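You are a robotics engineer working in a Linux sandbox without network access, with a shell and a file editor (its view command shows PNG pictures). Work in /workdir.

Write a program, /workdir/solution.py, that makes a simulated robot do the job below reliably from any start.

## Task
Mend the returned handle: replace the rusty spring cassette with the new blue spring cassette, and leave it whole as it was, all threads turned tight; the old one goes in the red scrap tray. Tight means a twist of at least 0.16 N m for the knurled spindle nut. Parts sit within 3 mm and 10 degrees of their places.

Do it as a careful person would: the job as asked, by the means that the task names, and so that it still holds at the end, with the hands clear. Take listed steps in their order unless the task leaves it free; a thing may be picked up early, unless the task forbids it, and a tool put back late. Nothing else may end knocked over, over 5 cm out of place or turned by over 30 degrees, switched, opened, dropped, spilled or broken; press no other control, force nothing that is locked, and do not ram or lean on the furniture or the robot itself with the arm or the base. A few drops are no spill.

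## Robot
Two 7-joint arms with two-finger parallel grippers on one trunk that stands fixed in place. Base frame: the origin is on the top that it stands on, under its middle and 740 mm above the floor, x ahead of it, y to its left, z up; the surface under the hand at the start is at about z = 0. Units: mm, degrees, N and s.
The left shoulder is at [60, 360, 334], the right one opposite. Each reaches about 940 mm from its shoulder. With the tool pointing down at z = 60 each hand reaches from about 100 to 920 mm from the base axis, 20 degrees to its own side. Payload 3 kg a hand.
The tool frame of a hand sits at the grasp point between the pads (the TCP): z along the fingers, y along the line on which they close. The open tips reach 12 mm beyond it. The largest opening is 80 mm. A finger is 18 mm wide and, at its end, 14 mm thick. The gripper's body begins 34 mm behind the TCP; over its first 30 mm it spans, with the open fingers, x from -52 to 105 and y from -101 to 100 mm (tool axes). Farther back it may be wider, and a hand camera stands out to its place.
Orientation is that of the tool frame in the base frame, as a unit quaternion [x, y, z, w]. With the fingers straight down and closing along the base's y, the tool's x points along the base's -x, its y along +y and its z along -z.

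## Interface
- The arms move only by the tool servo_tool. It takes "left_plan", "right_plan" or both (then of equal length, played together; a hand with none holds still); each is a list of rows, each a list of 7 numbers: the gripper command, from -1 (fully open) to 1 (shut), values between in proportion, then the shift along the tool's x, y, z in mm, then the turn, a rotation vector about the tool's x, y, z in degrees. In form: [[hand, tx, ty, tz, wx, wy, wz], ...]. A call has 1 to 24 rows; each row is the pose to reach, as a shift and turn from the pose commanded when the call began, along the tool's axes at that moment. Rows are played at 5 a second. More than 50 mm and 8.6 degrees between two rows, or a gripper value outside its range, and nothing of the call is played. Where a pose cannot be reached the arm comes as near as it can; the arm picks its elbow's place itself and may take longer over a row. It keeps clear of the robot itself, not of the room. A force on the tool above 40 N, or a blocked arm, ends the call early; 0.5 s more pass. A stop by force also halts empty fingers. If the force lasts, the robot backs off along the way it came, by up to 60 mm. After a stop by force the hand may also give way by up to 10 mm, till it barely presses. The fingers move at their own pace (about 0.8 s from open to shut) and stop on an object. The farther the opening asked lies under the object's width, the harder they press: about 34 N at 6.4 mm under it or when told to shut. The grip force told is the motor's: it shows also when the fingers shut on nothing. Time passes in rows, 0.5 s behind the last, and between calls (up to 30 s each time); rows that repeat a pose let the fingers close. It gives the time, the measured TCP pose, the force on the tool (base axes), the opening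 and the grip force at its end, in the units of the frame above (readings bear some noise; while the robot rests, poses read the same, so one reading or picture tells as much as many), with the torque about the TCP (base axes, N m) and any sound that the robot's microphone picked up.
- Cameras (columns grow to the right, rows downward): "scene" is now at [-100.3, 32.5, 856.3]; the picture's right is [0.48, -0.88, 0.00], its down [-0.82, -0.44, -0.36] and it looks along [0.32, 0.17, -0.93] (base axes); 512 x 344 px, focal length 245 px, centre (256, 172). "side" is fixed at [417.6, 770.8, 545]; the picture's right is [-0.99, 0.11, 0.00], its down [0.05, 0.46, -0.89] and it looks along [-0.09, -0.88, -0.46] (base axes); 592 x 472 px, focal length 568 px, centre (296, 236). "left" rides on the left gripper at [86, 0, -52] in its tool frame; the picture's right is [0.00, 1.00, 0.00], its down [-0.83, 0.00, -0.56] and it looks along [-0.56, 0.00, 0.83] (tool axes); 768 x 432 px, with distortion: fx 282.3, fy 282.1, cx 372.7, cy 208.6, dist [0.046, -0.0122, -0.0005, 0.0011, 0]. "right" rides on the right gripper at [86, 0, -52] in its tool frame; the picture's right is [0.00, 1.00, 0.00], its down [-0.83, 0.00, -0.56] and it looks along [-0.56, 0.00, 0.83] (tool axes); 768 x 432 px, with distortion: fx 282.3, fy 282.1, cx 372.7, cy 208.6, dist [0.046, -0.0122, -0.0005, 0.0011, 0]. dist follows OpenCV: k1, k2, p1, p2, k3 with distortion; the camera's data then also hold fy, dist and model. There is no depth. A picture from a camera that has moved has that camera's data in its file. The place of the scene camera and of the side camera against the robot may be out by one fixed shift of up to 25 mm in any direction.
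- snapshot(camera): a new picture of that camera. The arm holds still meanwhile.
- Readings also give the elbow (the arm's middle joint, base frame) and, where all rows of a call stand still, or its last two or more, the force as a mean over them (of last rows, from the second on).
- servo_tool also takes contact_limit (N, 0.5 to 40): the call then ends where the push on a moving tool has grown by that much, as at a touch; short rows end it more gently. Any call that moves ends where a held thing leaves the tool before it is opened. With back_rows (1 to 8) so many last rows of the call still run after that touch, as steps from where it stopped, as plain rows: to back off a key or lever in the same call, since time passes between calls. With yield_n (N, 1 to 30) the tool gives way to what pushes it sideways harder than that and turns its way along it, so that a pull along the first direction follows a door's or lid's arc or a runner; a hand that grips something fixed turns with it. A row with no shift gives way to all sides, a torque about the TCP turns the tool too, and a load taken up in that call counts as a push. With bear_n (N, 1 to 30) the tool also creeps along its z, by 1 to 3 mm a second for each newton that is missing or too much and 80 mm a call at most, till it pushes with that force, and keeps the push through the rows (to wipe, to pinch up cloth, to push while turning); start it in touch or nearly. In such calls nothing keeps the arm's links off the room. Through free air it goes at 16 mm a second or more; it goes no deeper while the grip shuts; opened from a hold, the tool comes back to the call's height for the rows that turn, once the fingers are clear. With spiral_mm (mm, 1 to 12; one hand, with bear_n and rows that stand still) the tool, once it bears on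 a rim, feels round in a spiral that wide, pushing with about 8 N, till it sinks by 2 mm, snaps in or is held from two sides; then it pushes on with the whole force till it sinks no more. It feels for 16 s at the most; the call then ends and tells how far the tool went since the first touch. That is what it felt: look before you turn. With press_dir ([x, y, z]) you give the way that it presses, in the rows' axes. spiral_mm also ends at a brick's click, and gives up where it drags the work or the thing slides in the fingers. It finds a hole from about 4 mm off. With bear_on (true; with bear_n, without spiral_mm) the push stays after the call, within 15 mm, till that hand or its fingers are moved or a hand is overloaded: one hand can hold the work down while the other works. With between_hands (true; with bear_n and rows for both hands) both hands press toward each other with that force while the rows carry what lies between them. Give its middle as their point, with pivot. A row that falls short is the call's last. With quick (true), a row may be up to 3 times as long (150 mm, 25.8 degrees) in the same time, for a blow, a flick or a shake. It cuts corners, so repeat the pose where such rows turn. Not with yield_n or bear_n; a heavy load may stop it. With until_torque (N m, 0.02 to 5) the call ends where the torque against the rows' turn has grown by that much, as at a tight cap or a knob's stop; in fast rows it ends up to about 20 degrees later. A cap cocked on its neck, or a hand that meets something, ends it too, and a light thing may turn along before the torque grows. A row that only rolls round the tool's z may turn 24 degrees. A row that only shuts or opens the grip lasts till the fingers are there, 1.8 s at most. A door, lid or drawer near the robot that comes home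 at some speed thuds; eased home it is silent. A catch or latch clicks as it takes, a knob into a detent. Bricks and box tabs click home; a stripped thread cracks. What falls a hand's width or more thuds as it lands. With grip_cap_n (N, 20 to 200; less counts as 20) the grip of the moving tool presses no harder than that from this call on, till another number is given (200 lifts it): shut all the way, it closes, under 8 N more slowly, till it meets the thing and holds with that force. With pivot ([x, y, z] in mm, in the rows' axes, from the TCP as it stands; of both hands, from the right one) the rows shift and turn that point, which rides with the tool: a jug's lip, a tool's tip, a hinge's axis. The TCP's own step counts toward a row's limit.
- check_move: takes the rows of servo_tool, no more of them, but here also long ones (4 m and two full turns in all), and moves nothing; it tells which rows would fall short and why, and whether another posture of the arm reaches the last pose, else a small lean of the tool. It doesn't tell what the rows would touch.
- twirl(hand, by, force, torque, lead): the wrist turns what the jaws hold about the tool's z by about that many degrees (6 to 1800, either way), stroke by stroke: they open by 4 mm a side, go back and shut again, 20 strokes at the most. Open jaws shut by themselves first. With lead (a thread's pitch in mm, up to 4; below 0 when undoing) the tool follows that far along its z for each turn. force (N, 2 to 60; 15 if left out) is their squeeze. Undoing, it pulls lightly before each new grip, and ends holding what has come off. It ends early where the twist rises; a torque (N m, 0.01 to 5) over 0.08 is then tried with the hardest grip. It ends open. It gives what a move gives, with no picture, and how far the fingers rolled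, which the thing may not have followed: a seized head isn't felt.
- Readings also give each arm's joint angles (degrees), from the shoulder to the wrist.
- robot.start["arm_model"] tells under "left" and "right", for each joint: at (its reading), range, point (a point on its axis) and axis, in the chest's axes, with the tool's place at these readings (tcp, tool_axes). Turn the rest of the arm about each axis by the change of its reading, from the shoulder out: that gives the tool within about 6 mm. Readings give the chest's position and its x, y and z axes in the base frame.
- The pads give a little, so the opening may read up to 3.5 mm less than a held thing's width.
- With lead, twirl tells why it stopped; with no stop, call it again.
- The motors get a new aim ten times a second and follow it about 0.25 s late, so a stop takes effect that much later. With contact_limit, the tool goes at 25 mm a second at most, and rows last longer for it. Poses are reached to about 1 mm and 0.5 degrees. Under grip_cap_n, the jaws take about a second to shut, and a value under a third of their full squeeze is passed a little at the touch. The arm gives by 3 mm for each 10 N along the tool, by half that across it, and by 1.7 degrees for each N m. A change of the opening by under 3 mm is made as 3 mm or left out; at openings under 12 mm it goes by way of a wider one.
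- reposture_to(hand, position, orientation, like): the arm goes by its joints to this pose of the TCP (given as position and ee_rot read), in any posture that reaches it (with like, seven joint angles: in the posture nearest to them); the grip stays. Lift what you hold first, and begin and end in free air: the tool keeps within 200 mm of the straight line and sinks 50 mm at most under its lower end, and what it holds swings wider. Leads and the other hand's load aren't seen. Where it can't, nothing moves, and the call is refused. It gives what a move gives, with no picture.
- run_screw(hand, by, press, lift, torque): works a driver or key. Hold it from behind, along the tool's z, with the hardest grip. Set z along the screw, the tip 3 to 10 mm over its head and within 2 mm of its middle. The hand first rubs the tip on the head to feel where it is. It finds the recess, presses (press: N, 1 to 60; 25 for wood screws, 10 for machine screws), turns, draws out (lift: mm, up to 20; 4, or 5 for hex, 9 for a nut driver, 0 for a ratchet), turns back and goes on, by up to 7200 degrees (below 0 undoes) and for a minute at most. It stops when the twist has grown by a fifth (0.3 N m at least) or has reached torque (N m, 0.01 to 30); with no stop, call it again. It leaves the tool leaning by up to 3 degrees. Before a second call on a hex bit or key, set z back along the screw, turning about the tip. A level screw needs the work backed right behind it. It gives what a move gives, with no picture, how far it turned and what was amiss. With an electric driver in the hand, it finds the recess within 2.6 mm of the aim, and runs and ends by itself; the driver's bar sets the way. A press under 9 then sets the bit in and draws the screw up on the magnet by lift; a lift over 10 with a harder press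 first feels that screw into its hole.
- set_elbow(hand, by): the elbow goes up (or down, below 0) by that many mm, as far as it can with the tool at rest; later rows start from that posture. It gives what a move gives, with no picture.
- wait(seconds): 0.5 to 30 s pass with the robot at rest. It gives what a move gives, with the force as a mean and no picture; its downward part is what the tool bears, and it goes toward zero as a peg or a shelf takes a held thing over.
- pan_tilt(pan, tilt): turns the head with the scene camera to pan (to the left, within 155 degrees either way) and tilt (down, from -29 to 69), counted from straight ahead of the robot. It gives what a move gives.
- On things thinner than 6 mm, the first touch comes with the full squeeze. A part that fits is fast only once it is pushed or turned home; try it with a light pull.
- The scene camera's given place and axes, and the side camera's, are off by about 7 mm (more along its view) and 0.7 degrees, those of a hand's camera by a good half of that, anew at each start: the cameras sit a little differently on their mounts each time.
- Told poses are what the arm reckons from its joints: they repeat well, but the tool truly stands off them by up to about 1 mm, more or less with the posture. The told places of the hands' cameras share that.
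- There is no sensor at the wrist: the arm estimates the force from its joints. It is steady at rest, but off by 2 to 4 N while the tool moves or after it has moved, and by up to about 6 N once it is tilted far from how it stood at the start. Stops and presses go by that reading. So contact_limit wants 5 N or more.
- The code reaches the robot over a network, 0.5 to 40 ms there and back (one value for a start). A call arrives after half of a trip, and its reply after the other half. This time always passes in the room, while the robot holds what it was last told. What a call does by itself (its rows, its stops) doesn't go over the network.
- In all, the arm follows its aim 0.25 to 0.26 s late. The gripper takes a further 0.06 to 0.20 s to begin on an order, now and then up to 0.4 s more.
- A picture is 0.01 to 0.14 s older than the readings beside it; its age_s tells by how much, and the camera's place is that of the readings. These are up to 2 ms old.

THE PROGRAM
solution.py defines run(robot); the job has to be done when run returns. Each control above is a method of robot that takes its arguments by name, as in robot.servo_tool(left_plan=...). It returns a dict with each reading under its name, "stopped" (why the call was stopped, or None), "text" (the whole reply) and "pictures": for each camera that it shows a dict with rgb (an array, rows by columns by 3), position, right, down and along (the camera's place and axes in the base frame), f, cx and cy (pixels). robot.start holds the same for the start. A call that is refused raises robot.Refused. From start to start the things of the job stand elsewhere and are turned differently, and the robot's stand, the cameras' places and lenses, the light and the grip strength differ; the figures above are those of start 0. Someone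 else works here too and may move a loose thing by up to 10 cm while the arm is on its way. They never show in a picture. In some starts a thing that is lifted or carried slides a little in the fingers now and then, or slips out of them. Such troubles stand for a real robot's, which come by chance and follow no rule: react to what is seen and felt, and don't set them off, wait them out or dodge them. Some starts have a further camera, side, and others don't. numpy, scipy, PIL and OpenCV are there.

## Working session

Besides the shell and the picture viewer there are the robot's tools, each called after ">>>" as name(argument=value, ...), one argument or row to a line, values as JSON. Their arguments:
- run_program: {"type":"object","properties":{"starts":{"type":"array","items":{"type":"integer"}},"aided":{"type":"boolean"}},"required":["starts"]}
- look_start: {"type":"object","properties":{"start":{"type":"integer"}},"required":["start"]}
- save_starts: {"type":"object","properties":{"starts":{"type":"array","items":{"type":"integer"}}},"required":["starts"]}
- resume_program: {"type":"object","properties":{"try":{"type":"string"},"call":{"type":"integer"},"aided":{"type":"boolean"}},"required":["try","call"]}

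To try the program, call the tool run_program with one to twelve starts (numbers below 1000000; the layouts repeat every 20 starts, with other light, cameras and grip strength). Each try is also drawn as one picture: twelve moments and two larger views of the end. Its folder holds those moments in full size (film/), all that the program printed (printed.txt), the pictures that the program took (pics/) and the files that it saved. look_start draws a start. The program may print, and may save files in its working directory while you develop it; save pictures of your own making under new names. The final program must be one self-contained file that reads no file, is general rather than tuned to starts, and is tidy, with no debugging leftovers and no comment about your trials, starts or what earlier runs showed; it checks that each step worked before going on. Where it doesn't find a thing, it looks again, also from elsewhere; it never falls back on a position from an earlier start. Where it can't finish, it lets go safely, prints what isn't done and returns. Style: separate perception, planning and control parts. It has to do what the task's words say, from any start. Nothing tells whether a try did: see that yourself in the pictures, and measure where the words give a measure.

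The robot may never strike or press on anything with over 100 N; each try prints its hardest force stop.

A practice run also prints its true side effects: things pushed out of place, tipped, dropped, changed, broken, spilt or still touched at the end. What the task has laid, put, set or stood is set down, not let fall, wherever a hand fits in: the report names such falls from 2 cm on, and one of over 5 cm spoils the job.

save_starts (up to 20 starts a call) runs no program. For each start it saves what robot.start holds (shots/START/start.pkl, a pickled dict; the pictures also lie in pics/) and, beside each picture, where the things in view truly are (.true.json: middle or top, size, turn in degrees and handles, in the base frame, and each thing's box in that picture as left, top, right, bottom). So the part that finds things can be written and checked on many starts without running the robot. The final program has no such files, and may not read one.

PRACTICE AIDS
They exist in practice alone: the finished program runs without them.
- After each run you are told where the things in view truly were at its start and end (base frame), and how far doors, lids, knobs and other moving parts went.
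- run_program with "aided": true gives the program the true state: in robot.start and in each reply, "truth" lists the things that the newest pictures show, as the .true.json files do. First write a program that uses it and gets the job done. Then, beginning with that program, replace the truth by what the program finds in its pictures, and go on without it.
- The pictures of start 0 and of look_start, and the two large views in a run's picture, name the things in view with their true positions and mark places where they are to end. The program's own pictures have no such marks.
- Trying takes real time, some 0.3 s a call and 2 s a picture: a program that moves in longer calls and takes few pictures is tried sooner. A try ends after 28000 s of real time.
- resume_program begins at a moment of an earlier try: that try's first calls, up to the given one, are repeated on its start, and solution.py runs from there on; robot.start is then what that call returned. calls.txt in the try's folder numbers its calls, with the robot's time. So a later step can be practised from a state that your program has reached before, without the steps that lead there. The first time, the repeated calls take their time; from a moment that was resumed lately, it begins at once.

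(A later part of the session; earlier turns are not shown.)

```bash
cd /workdir && cat src/d_control.py; cat dev/hooks.py dev/mk.sh dev/lg.sh
```

```text
# ======================================================================================
# Control
# ======================================================================================

GRIP_FORCE = 40.0
SEEN = 0.55                                     # share of its outline by which a part counts as seen
SEATED = 2.0                                    # a part that looks this near to its seat is on it
CARRY_HEIGHT = STUD_TOP + 15
SLID = 1.2                                      # pixels by which a held part may seem to move
SURVEY_SPOTS = ((290, -60, 0), (290, 170, 0), (290, -270, 0), (150, -130, 0), (150, 130, 0))


class Arm:
    """One arm with its gripper and camera. Its aim is the pose last commanded, its pose the one last read."""

    def __init__(self, robot, side):
        self.robot, self.side = robot, side
        self.mount_error, self.calibrated = np.zeros(6), False
        self.jaw_command = -1.0
        self.read(robot.start)
        self.aim = self.pose

    def read(self, reply):
        def reading(name):
            return np.array(reply[f"{self.side}_{name}"], float)

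        self.pose = shift(*reading("position"))
        self.pose[:3, :3] = Rotation.from_quat(reading("ee_rot")).as_matrix()
        self.joints, self.opening = reading("joint angles"), float(reading("opening"))
        self.twist = float(reading("torque") @ self.pose[:3, 2])

    def call(self, control, **arguments):
        try:
            reply = getattr(self.robot, control)(**arguments)
        except self.robot.Refused as refusal:
            raise Mishap(f"{control} was refused: {refusal}") from None
        self.read(reply)
        return reply

    def look(self):
        return View(self.robot.snapshot(camera=self.side)["pictures"][self.side], self.mount_error)

    def play(self, steps, **options):
        """Play poses that are given from the aim, one row each. False if the call was stopped."""
        plan = np.array([[self.jaw_command, *step[:3, 3], *rotation_vector(step)] for step in steps])
        stopped = self.call("servo_tool", **{f"{self.side}_plan": plan.tolist()}, **options)["stopped"]
        self.aim = self.pose if stopped or "bear_n" in options else self.aim @ steps[-1]
        return not stopped

    def move(self, target, step=25.0, **options):
        """Go straight to the target, so many mm a row. False if the call was stopped."""
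        while True:
            rest = inverse(self.aim) @ target
            way, spin = rest[:3, 3], rotation_vector(rest)
            count = int(max(np.linalg.norm(way) / step, np.linalg.norm(spin) / 8)) + 1
            shares = np.arange(1, min(count, 24) + 1) / count
            if not self.play([shift(*way * share) @ turn(*spin * share) for share in shares], **options):
                return False
            if count <= 24:
                return True

    def is_at(self, target):
        miss = inverse(target) @ self.pose
        return np.linalg.norm(miss[:3, 3]) < 2 and np.linalg.norm(rotation_vector(miss)) < 2

    def reach(self, target, **options):
        """Go straight to the target through free air, and see to it that the tool is there."""
        for _ in range(3):
            if not self.move(target, **options):
                raise Mishap("the hand was stopped on its way")
            if self.is_at(target):
                return
            self.aim = self.pose
        raise Mishap("the hand fell short of its place")

    def swing(self, pose, posture):
        stopped = self.call("reposture_to", hand=self.side, position=pose[:3, 3].tolist(), like=posture.tolist(),
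                            orientation=Rotation.from_matrix(pose[:3, :3]).as_quat().tolist())["stopped"]
        self.aim = pose if self.is_at(pose) else self.pose
        if stopped:
            raise Mishap(f"the arm was stopped: {stopped}")

    def open(self, opening):
        self.jaw_command = 1 - 2 * min(opening, WIDEST) / WIDEST
        self.play([np.eye(4)])

    def shut(self):
        self.jaw_command = 1.0
        self.play([np.eye(4)] * 3, grip_cap_n=GRIP_FORCE)

    def holds(self, part):
        return abs(self.opening - 2 * part.radius + 1) < 3.5

    def twirl(self, by, force):
        """Turn what is between the jaws along its thread. Returns how far, and why it stopped."""
        reply = self.call("twirl", hand=self.side, by=by, force=force, lead=float(np.sign(by)) * THREAD_PITCH)
        self.aim = self.pose
        return abs(reply["fingers rolled"]), reply["stopped"]


@dataclass
class Load:
    """A part in the hand: the tool's pose in its frame, and that pose as the hand camera first saw it."""
    part: Part
    grip: np.ndarray
    first_seen: np.ndarray

    @property
    def balls(self):
        balls = part_balls(self.part)
        return np.c_[carry(inverse(self.grip), balls[:, :3]), balls[:, 3]]


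class Job:
    """The steps of the repair. One arm works at a time, while the other is parked."""

    def __init__(self, robot):
        chest = shift(*robot.start["chest position"])
        chest[:3, :3] = np.transpose(robot.start["chest axes"])
        self.arms = {side: Arm(robot, side) for side in ("left", "right")}
        self.room = Room({side: Chain(robot.start["arm_model"][side], chest) for side in self.arms})
        self.planner = Planner(self.room)
        self.arm = self.arms["left"]
        self.fitter = self.load = None
        self.survey_spots = list(SURVEY_SPOTS)

    def steps(self):
        plan = self.planner
        return [("find the handle, the tray and the new cassette", self.survey),
                ("take off the dust cup", lambda: self.bring(CUP, lambda: plan.bench(CUP))),
                ("take off the nut", lambda: self.bring(NUT, lambda: plan.plate(NUT, 54))),
                ("take off the stop cam", lambda: self.bring(CAM, lambda: plan.plate(CAM, -58))),
                ("put the rusty cassette in the scrap tray", lambda: self.bring(OLD, plan.tray)),
                ("fit the blue cassette", lambda: self.bring(NEW, lambda: plan.spindle(NEW))),
                ("fit the stop cam", lambda: self.bring(CAM, lambda: plan.spindle(CAM))),
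                ("fit the nut and turn it tight", lambda: self.bring(NUT, lambda: plan.spindle(NUT))),
                ("press on the dust cup", lambda: self.bring(CUP, lambda: plan.spindle(CUP)))]

    # ---- getting about ----

    def follow(self, postures, end=None):
        """Go by the joints through the postures; end is the exact pose of the last."""
        arm, hops = self.arm, []
        for start, goal in zip([arm.joints] + postures, postures):
            hops += list(np.linspace(start, goal, int(np.abs(goal - start)[:6].max() / 45) + 2)[1:])
        poses = self.room.chains[arm.side].forward(np.array(hops))[0]
        if end is not None:
            poses[-1] = end
        for pose, posture in zip(poses, hops):
            arm.swing(pose, posture)

    def travel(self, posture, pose=None):
        arm = self.arm
        way = self.planner.route(arm.side, arm.joints, posture, arm.opening, self.load and self.load.balls)
        if way is None:
            raise Mishap("there is no free way for the arm")
        self.follow(way, pose)

    def use(self, side):
        if side != self.arm.side:
            self.travel(PARKED)
            self.arm = self.arms[side]
        if self.room.handle is not None and not self.arm.calibrated:
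            self.calibrate()

    def view_of(self, spot, distance, lean):
        """A picture of the spot from that far off; None if the arm can't get there."""
        sights = self.planner.sights(self.arm.side, spot, distance, lean, self.arm.joints)
        if not sights:
            return None
        self.travel(sights[0])
        return self.arm.look()

    def overviews(self):
        """Pictures of the bench from above, each from another place."""
        for _ in SURVEY_SPOTS:
            spot = self.survey_spots.pop(0)
            self.survey_spots.append(spot)
            view = self.view_of(spot, 430, STRAIGHT_DOWN)
            if view is not None:
                yield view

    # ---- finding things ----

    def survey(self):
        room = self.room
        for side in ("left", "right"):
            self.arm = self.arms[side]
            self.follow([room.chains[side].drawn_in(self.arm.joints)] + [PARKED] * (side == "left"))
        views, handle = [], None
        for view in self.overviews():
            views.append(view)
            handle = find_handle(view) if handle is None else handle
            room.tray = find_tray(view) if room.tray is None else room.tray
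            if handle is not None and room.tray is not None:
                break
        else:
            raise Trouble("the handle or the scrap tray is not to be seen")
        slanted = self.view_of(handle[:3, 3] + [230, 0, 0], 500, 10)
        room.handle = handle
        room.leaflet = find_leaflet(views[-1:] + [slanted] * (slanted is not None), handle)
        room.parts = {part: raised(handle, part.seat) @ turn(0, 0, part.lug_way) for part in (OLD, CAM, NUT, CUP)}
        self.search(NEW, views)
        self.fitter = self.planner.fitter()
        self.use(self.fitter)

    def calibrate(self):
        """Learn how the camera sits on the hand, and where exactly the handle is."""
        arm, room = self.arm, self.room
        views = []
        for posture in self.planner.calibration_postures(arm.side, arm.joints):
            self.travel(posture)
            views.append(arm.look())
        arm.calibrated = True
        if len(views) >= 3:
            mount_error, handle, share = calibrate(views, room.handle)
            if share > 0.4:
                arm.mount_error = mount_error
                if arm.side == self.fitter:
                    room.set_handle(handle)
                return
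        if arm.side == self.fitter:
            raise Trouble("the handle is not seen well enough to work on it")

    def search(self, part, views=()):
        """Look for a part all over the bench: in the given pictures first, then from one place after the other."""
        room = self.room
        room.parts.pop(part, None)
        for view in itertools.chain(views, self.overviews()):
            tries = [find_part(view, part, shift(250, 0, level), 520, lambda places: room.ground(places) == level)
                     for level in (0, TRAY_FLOOR, HOLDER_FOOT, PLATE_TOP)]
            pose, share = max(tries + [find_on_spindle(view, part, room.handle)], key=lambda found: found[1])
            if share > SEEN:
                room.parts[part] = pose
                return
        raise Trouble(f"the {part.name} is not to be seen")

    def locate(self, part):
        """Look at a part from close by. Returns by how many mm and degrees it lay off."""
        room, view = self.room, self.arm.look()
        expected = room.parts[part]
        if part in room.stacked():
            pose, share = find_on_spindle(view, part, room.handle)
            if pose[2, 3] < part.seat + SEATED:
                pose[2, 3] = part.seat
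        else:
            pose, share = find_part(view, part, expected, 12)
            if share < SEEN:
                pose, share = find_part(view, part, expected, 120)
        if share < SEEN - 0.15 * (part is CUP):
            raise Mishap("it is not seen where it should be")
        room.parts[part] = pose
        return np.linalg.norm((pose - expected)[:3, 3]), abs(wrap(heading(pose) - heading(expected)))

    # ---- moving parts ----

    def bring(self, part, goal_of):
        """Carry a part to its goal, by way of the bench where one grip or one arm won't do."""
        upset = False
        for _ in range(10):
            try:
                if upset:
                    self.recover(part)
                upset, goal = False, goal_of()
                leg = self.approach(part, goal)
                self.take(part, leg)
                self.put(leg.goal)
                if leg.goal is goal:
                    return
            except Mishap as mishap:
                print(f"{part.name}: {mishap}; trying again")
                upset = True
        raise Trouble(f"too many mishaps with the {part.name}")

    def approach(self, part, goal):
        """Bring a hand over the part, wherever it has got to. Returns the plan for the carry."""
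        leg = None
        for _ in range(6):
            leg = leg or self.planner.next_leg(part, goal, self.fitter)
            if leg is None:
                raise Trouble(f"no arm can carry the {part.name} to its place")
            self.use(leg.side)
            tool = leg.tool(self.room.parts[part])
            costs, postures = self.planner.stances(leg.side, tool[None], leg.opening, part)
            if np.isinf(costs[0]):
                leg = None
                continue
            hover = tool @ shift(0, 0, -HOVER)
            if np.abs(postures[0] - self.arm.joints).max() < 15:
                self.arm.reach(hover)
            else:
                self.travel(postures[0], hover)
            distance, angle = self.locate(part)
            if distance < 2 and angle < 3:
                return leg
            if distance > 12 or angle > 15:
                leg = None
        raise Mishap("the part does not stay in its place")

    def take(self, part, leg):
        arm, room = self.arm, self.room
        pose, stacked = room.parts[part], part in room.stacked()
        tool = leg.tool(pose)
        arm.open(leg.opening)
        arm.reach(tool @ shift(0, 0, -40))
        arm.reach(tool, step=5, contact_limit=10)
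        arm.shut()
        if not arm.holds(part):
            raise Mishap("the jaws did not close on the part")
        if stacked and part is NUT:
            pose = self.unscrew(pose)
        grip = inverse(pose) @ arm.pose
        grip = grip @ shift(0, inverse(grip)[1, 3], 0)
        self.load = Load(part, grip, find_in_hand(arm.look(), part, arm.pose, grip, False)[0])
        del room.parts[part]
        if stacked and part is CUP:
            arm.move(raised(arm.aim, 16), step=1.5)
        self.lift()

    def lift(self):
        """Raise the hand till what it holds is clear of the stud, or well off the bench."""
        arm = self.arm
        underside = arm.pose @ inverse(self.load.grip)
        if underside[2, 3] > PLATE_TOP - 5:
            arm.reach(raised(arm.aim, max(0, CARRY_HEIGHT - underside[2, 3])), step=6)
        else:
            arm.reach(arm.aim @ shift(0, 0, -45))

    def put(self, goal):
        arm, part = self.arm, self.load.part
        _, place, posture = self.planner.best_place(arm.side, part, self.load.grip, goal, arm.joints)
        if place is None:
            raise Mishap("with this grip the arm does not reach the place")
        tool = place @ self.load.grip
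        above = raised(tool, min(45, CARRY_HEIGHT - place[2, 3]))
        self.travel(self.room.chains[arm.side].solve(above[None], posture[None])[0][0], above)
        self.check_load()
        if not goal.on_spindle:
            self.set_down(tool)
        elif part is NUT:
            self.screw_on(tool)
        elif part is CUP:
            self.press_on(tool)
        else:
            self.slip_on(tool)
        self.let_go(place)
        if part is not OLD:
            self.locate(part)
        else:
            self.arm.look()
        if goal.on_spindle and self.room.parts[part][2, 3] > part.seat:
            raise Mishap("it does not sit down on its seat")

    def check_load(self):
        """See whether the part has slid in the fingers, and correct the grip for it."""
        arm, load = self.arm, self.load
        if not arm.holds(load.part):
            raise Mishap("the part has slipped out")
        view = arm.look()
        seen, share = find_in_hand(view, load.part, arm.pose, load.first_seen, True)
        poses = [arm.pose @ inverse(grip) for grip in (seen, load.first_seen)]

    def set_down(self, tool):
        arm = self.arm
        for _ in range(3):
            arm.move(raised(tool, -2.5), step=3, contact_limit=6)
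            if arm.pose[2, 3] < tool[2, 3] + 2:
                return
        if arm.pose[2, 3] > tool[2, 3] + 8:
            raise Mishap("something is in the way")

    def let_go(self, place):
        arm, part = self.arm, self.load.part
        arm.open(part.opening)
        self.room.parts[part], self.load = place, None
        arm.reach(arm.aim @ shift(0, 0, -HOVER))

    def recover(self, part):
        """Get to where the part lies at a known place and the hand is empty."""
        arm, room = self.arm, self.room
        if self.load and arm.holds(part):
            self.lift()
            self.put(self.planner.bench(part))
            return
        if part in room.parts:
            arm.open(max(arm.opening, part.opening))
            arm.reach(arm.aim @ shift(0, 0, -HOVER))
        spot = room.parts.pop(part, arm.pose)[:3, 3] * [1, 1, 0]
        self.load = None
        arm.open(WIDEST)
        views = (self.view_of(spot, distance, lean) for distance, lean in ((280, STRAIGHT_DOWN), (290, 10)))
        self.search(part, filter(None, views))

    # ---- work on the spindle ----

    def unscrew(self, pose):
        """Undo the gripped nut till it is free. Returns its pose then."""
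        arm = self.arm
        height, middles = arm.pose[2, 3] - pose[2, 3], []
        for by, force in [(-90, GRIP_FORCE)] + [(-900, 20)] * 4:
            arm.twirl(by, force)
            middles.append(arm.pose[:2, 3])
            if arm.holds(NUT):
                arm.shut()
                self.room.set_handle(frame((*np.mean(middles, axis=0), 0), heading(self.room.handle)))
                return raised(self.room.handle, arm.pose[2, 3] - height)
        raise Trouble("the nut does not come off")

    def slip_on(self, tool):
        """Lower a keyed part over the stud and the square, feeling for the way where it catches."""
        arm = self.arm
        still = [np.eye(4)] * 2
        for attempt in range(6):
            arm.move(raised(shift(*(arm.aim - tool)[:2, 3], 0) @ tool, -2), step=2, contact_limit=7)
            if arm.pose[2, 3] < tool[2, 3] + 1.0:
                return
            arm.play(still, bear_n=8, spiral_mm=3)
            if arm.pose[2, 3] < tool[2, 3] + 1.0:
                return
            arm.play([turn(0, 0, 4 * np.sin(a)) for a in np.linspace(0, 2 * np.pi, 17)[1:]], bear_n=6, yield_n=3)
        raise Mishap("the part does not go down on the spindle")

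    def screw_on(self, tool):
        arm = self.arm
        start = raised(tool, THREAD_TURNS * THREAD_PITCH)
        arm.move(raised(start, -2), step=1.5, contact_limit=6)
        if arm.pose[2, 3] > start[2, 3] + 1.2:
            arm.play([np.eye(4)] * 2, bear_n=6, spiral_mm=3)
        rolled = 0.0
        for _ in range(8):
            angle, stopped = arm.twirl(min(720, 360 * THREAD_TURNS + 120 - rolled), 15)
            rolled += angle
            if rolled > 360 * THREAD_TURNS + 60 or (stopped and rolled > 360 * (THREAD_TURNS - 0.6)):
                break
        self.tighten(tool)

    def tighten(self, tool):
        """Turn the nut with the hardest grip till the fingers slip on it, and measure the twist."""
        arm = self.arm
        upright = tool_pose(tool[:3, 3], heading(arm.pose) + 180)
        twists = []
        for _ in range(8):
            arm.open(NUT.opening - 10)
            arm.reach(upright @ turn(0, 0, -20))
            arm.shut()
            arm.play([turn(0, 0, angle) for angle in (15, 30, 45)])
            loaded = arm.twist
            arm.open(NUT.opening - 10)
            twists.append(arm.twist - loaded)
        print("twists", np.round(twists, 2), np.mean(twists))

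    def press_on(self, tool):
        arm = self.arm
        arm.move(raised(tool, -1), step=2, contact_limit=8)
        arm.play([np.eye(4)] * 10, bear_n=30)
        arm.move(raised(arm.aim, 0))

    def finish(self):
        self.travel(PARKED)


def run(robot):
    job = Job(robot)
    steps = job.steps()
    try:
        while steps:
            steps[0][1]()
            print("Done:", steps.pop(0)[0])
    except Trouble as trouble:
        print(f"Stopped: {trouble}. Not done: {'; '.join(name for name, _ in steps)}.")
        return
    job.finish()


# ---- dev hooks ----
import time as _time
np.set_printoptions(suppress=True, linewidth=220, precision=2)
_S = dict(n=0, truth={}, t=0)
def _xyz(p): return '(%.1f %.1f %.1f y%.1f t%.1f)' % (*p[:3, 3], heading(p), tilt(p))
def _extra(rep):
    skip = ('time_s', 'left_', 'right_', 'chest', 'head pan', 'right joints', 'left joints')
    return ' | '.join(l for l in rep['text'].split('\n') if not l.startswith(skip))[:260].replace('the force on the tool changed by as much as was asked; the commanded pose now lies on the row\'s line, as far along as the tool got', 'TOUCH')
_call = Arm.call
def _logged(self, control, **a):
    _S['n'] += 1
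    rep = _call(self, control, **a)
    opts = {k: v for k, v in a.items() if k not in ('left_plan', 'right_plan', 'hand', 'position', 'orientation', 'like')}
    rows = a.get(self.side + '_plan')
    print('   #%d %.0fs %s %s %s %s q%s f%s op%.1f/%.0f %s' % (_S['n'], rep['time_s'], self.side[0], control[:5] + (str(len(rows)) if rows else ''), opts or '', _xyz(self.pose @ turn(0, 180, 0)),
          np.round(self.joints).astype(int).tolist() if control != 'servo_tool' else '', np.array(rep[self.side + '_wrist_force']), self.opening, rep[self.side + '_finger_force'], _extra(rep)),
          ('dq %.0f' % np.abs(self.joints - a['like']).max()) if 'like' in a else '')
    return rep
Arm.call = _logged
def _look(self):
    _S['n'] += 1
    rep = self.robot.snapshot(camera=self.side)
    _S['truth'] = {t['name']: t for t in rep.get('truth', [])}
    print('   #%d look' % _S['n'], self.side, {n[:4]: (t['centre'], t['yaw'], t['tilt']) for n, t in _S['truth'].items() if n.split()[-1] in ('cassette', 'cam', 'nut', 'cup') and abs(t['tilt']) > 2} or '')
    return View(rep['pictures'][self.side], self.mount_error)
Arm.look = _look
def _true(part):
    for n, t in _S['truth'].items():
        if part.name in n: return 'TRUE %s y%s t%s' % (t['centre'], t['yaw'], t['tilt'])
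    return ''
_fp = find_part
def find_part(view, part, near, span, *a, **k):
    t = _time.process_time(); pose, share = _fp(view, part, near, span, *a, **k)
    print('  find', part.name, span, _xyz(pose), 'share %.2f' % share, _true(part), '%.1fs' % (_time.process_time() - t)); return pose, share
_fs = find_on_spindle
def find_on_spindle(view, part, handle):
    pose, share = _fs(view, part, handle)
    print('  spindle', part.name, _xyz(pose), 'dz %.1f' % (pose[2, 3] - part.seat), 'share %.2f' % share, _true(part)); return pose, share
_fh = find_in_hand
def find_in_hand(view, part, tool, grip, search):
    g, share = _fh(view, part, tool, grip, search); d = grip @ inverse(g); a, b = tool @ inverse(g), tool @ inverse(grip)
    print('  inhand', part.name, _xyz(a), 'd_tool', (inverse(g) - inverse(grip))[:3, 3], 'rot', rotation_vector(d), 'px %.2f' % picture_shift(view, part.rings, a, b), 'share %.2f' % share, _true(part)); return g, share
_cal = calibrate
def calibrate(views, handle):
    r = _cal(views, handle); print('  calibrate', len(views), r[0], _xyz(handle), '->', _xyz(r[1]), 'share %.2f' % r[2]); return r
for _n in ('find_handle', 'find_tray', 'find_leaflet'):
    def _w(f, n):
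        def g(*a):
            r = f(*a); print('  ' + n, None if r is None else _xyz(r)); return r
        return g
    globals()[_n] = _w(globals()[_n], _n)
_nl = Planner.next_leg
def _next(self, part, goal, fitter):
    t = _time.process_time(); leg = _nl(self, part, goal, fitter)
    print('  leg', part.name, leg and (leg.side, _xyz(leg.tool(self.room.parts[part]) @ turn(0, 180, 0)), 'aside %.0f' % leg.aside, 'direct' if leg.goal is goal else 'relay', 'cost %.1f' % leg.cost), '%.1fs' % (_time.process_time() - t)); return leg
Planner.next_leg = _next
_run = run
def run(robot):
    import sys, io
    class Tee(io.StringIO):
        pass
    try: _run(robot)
    finally: print('.' * 1500)
#!/bin/bash
cd /workdir
if [ "$1" = final ]; then cat src/*.py > solution.py; else cat src/*.py dev/hooks.py > solution.py; fi
python3 -m py_compile solution.py && python3 -m pyflakes solution.py 2>/dev/null | head; wc -l solution.py
#!/bin/bash
# lg.sh RUN FROM_PATTERN N
cd /workdir; grep -v "^\.\.\.\." runs/$1/printed.txt | sed 's/stopped in row \([0-9]*\) ([a-z]* hand):/row\1/; s/; the commanded pose is now the measured one//; s/grip_cap_n/cap/; s/contact_limit/cl/; s/ spring cassette//; s/ q f/ f/' | grep -A${3:-30} -m1 -- "$2" | cut -c1-${4:-200}
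```

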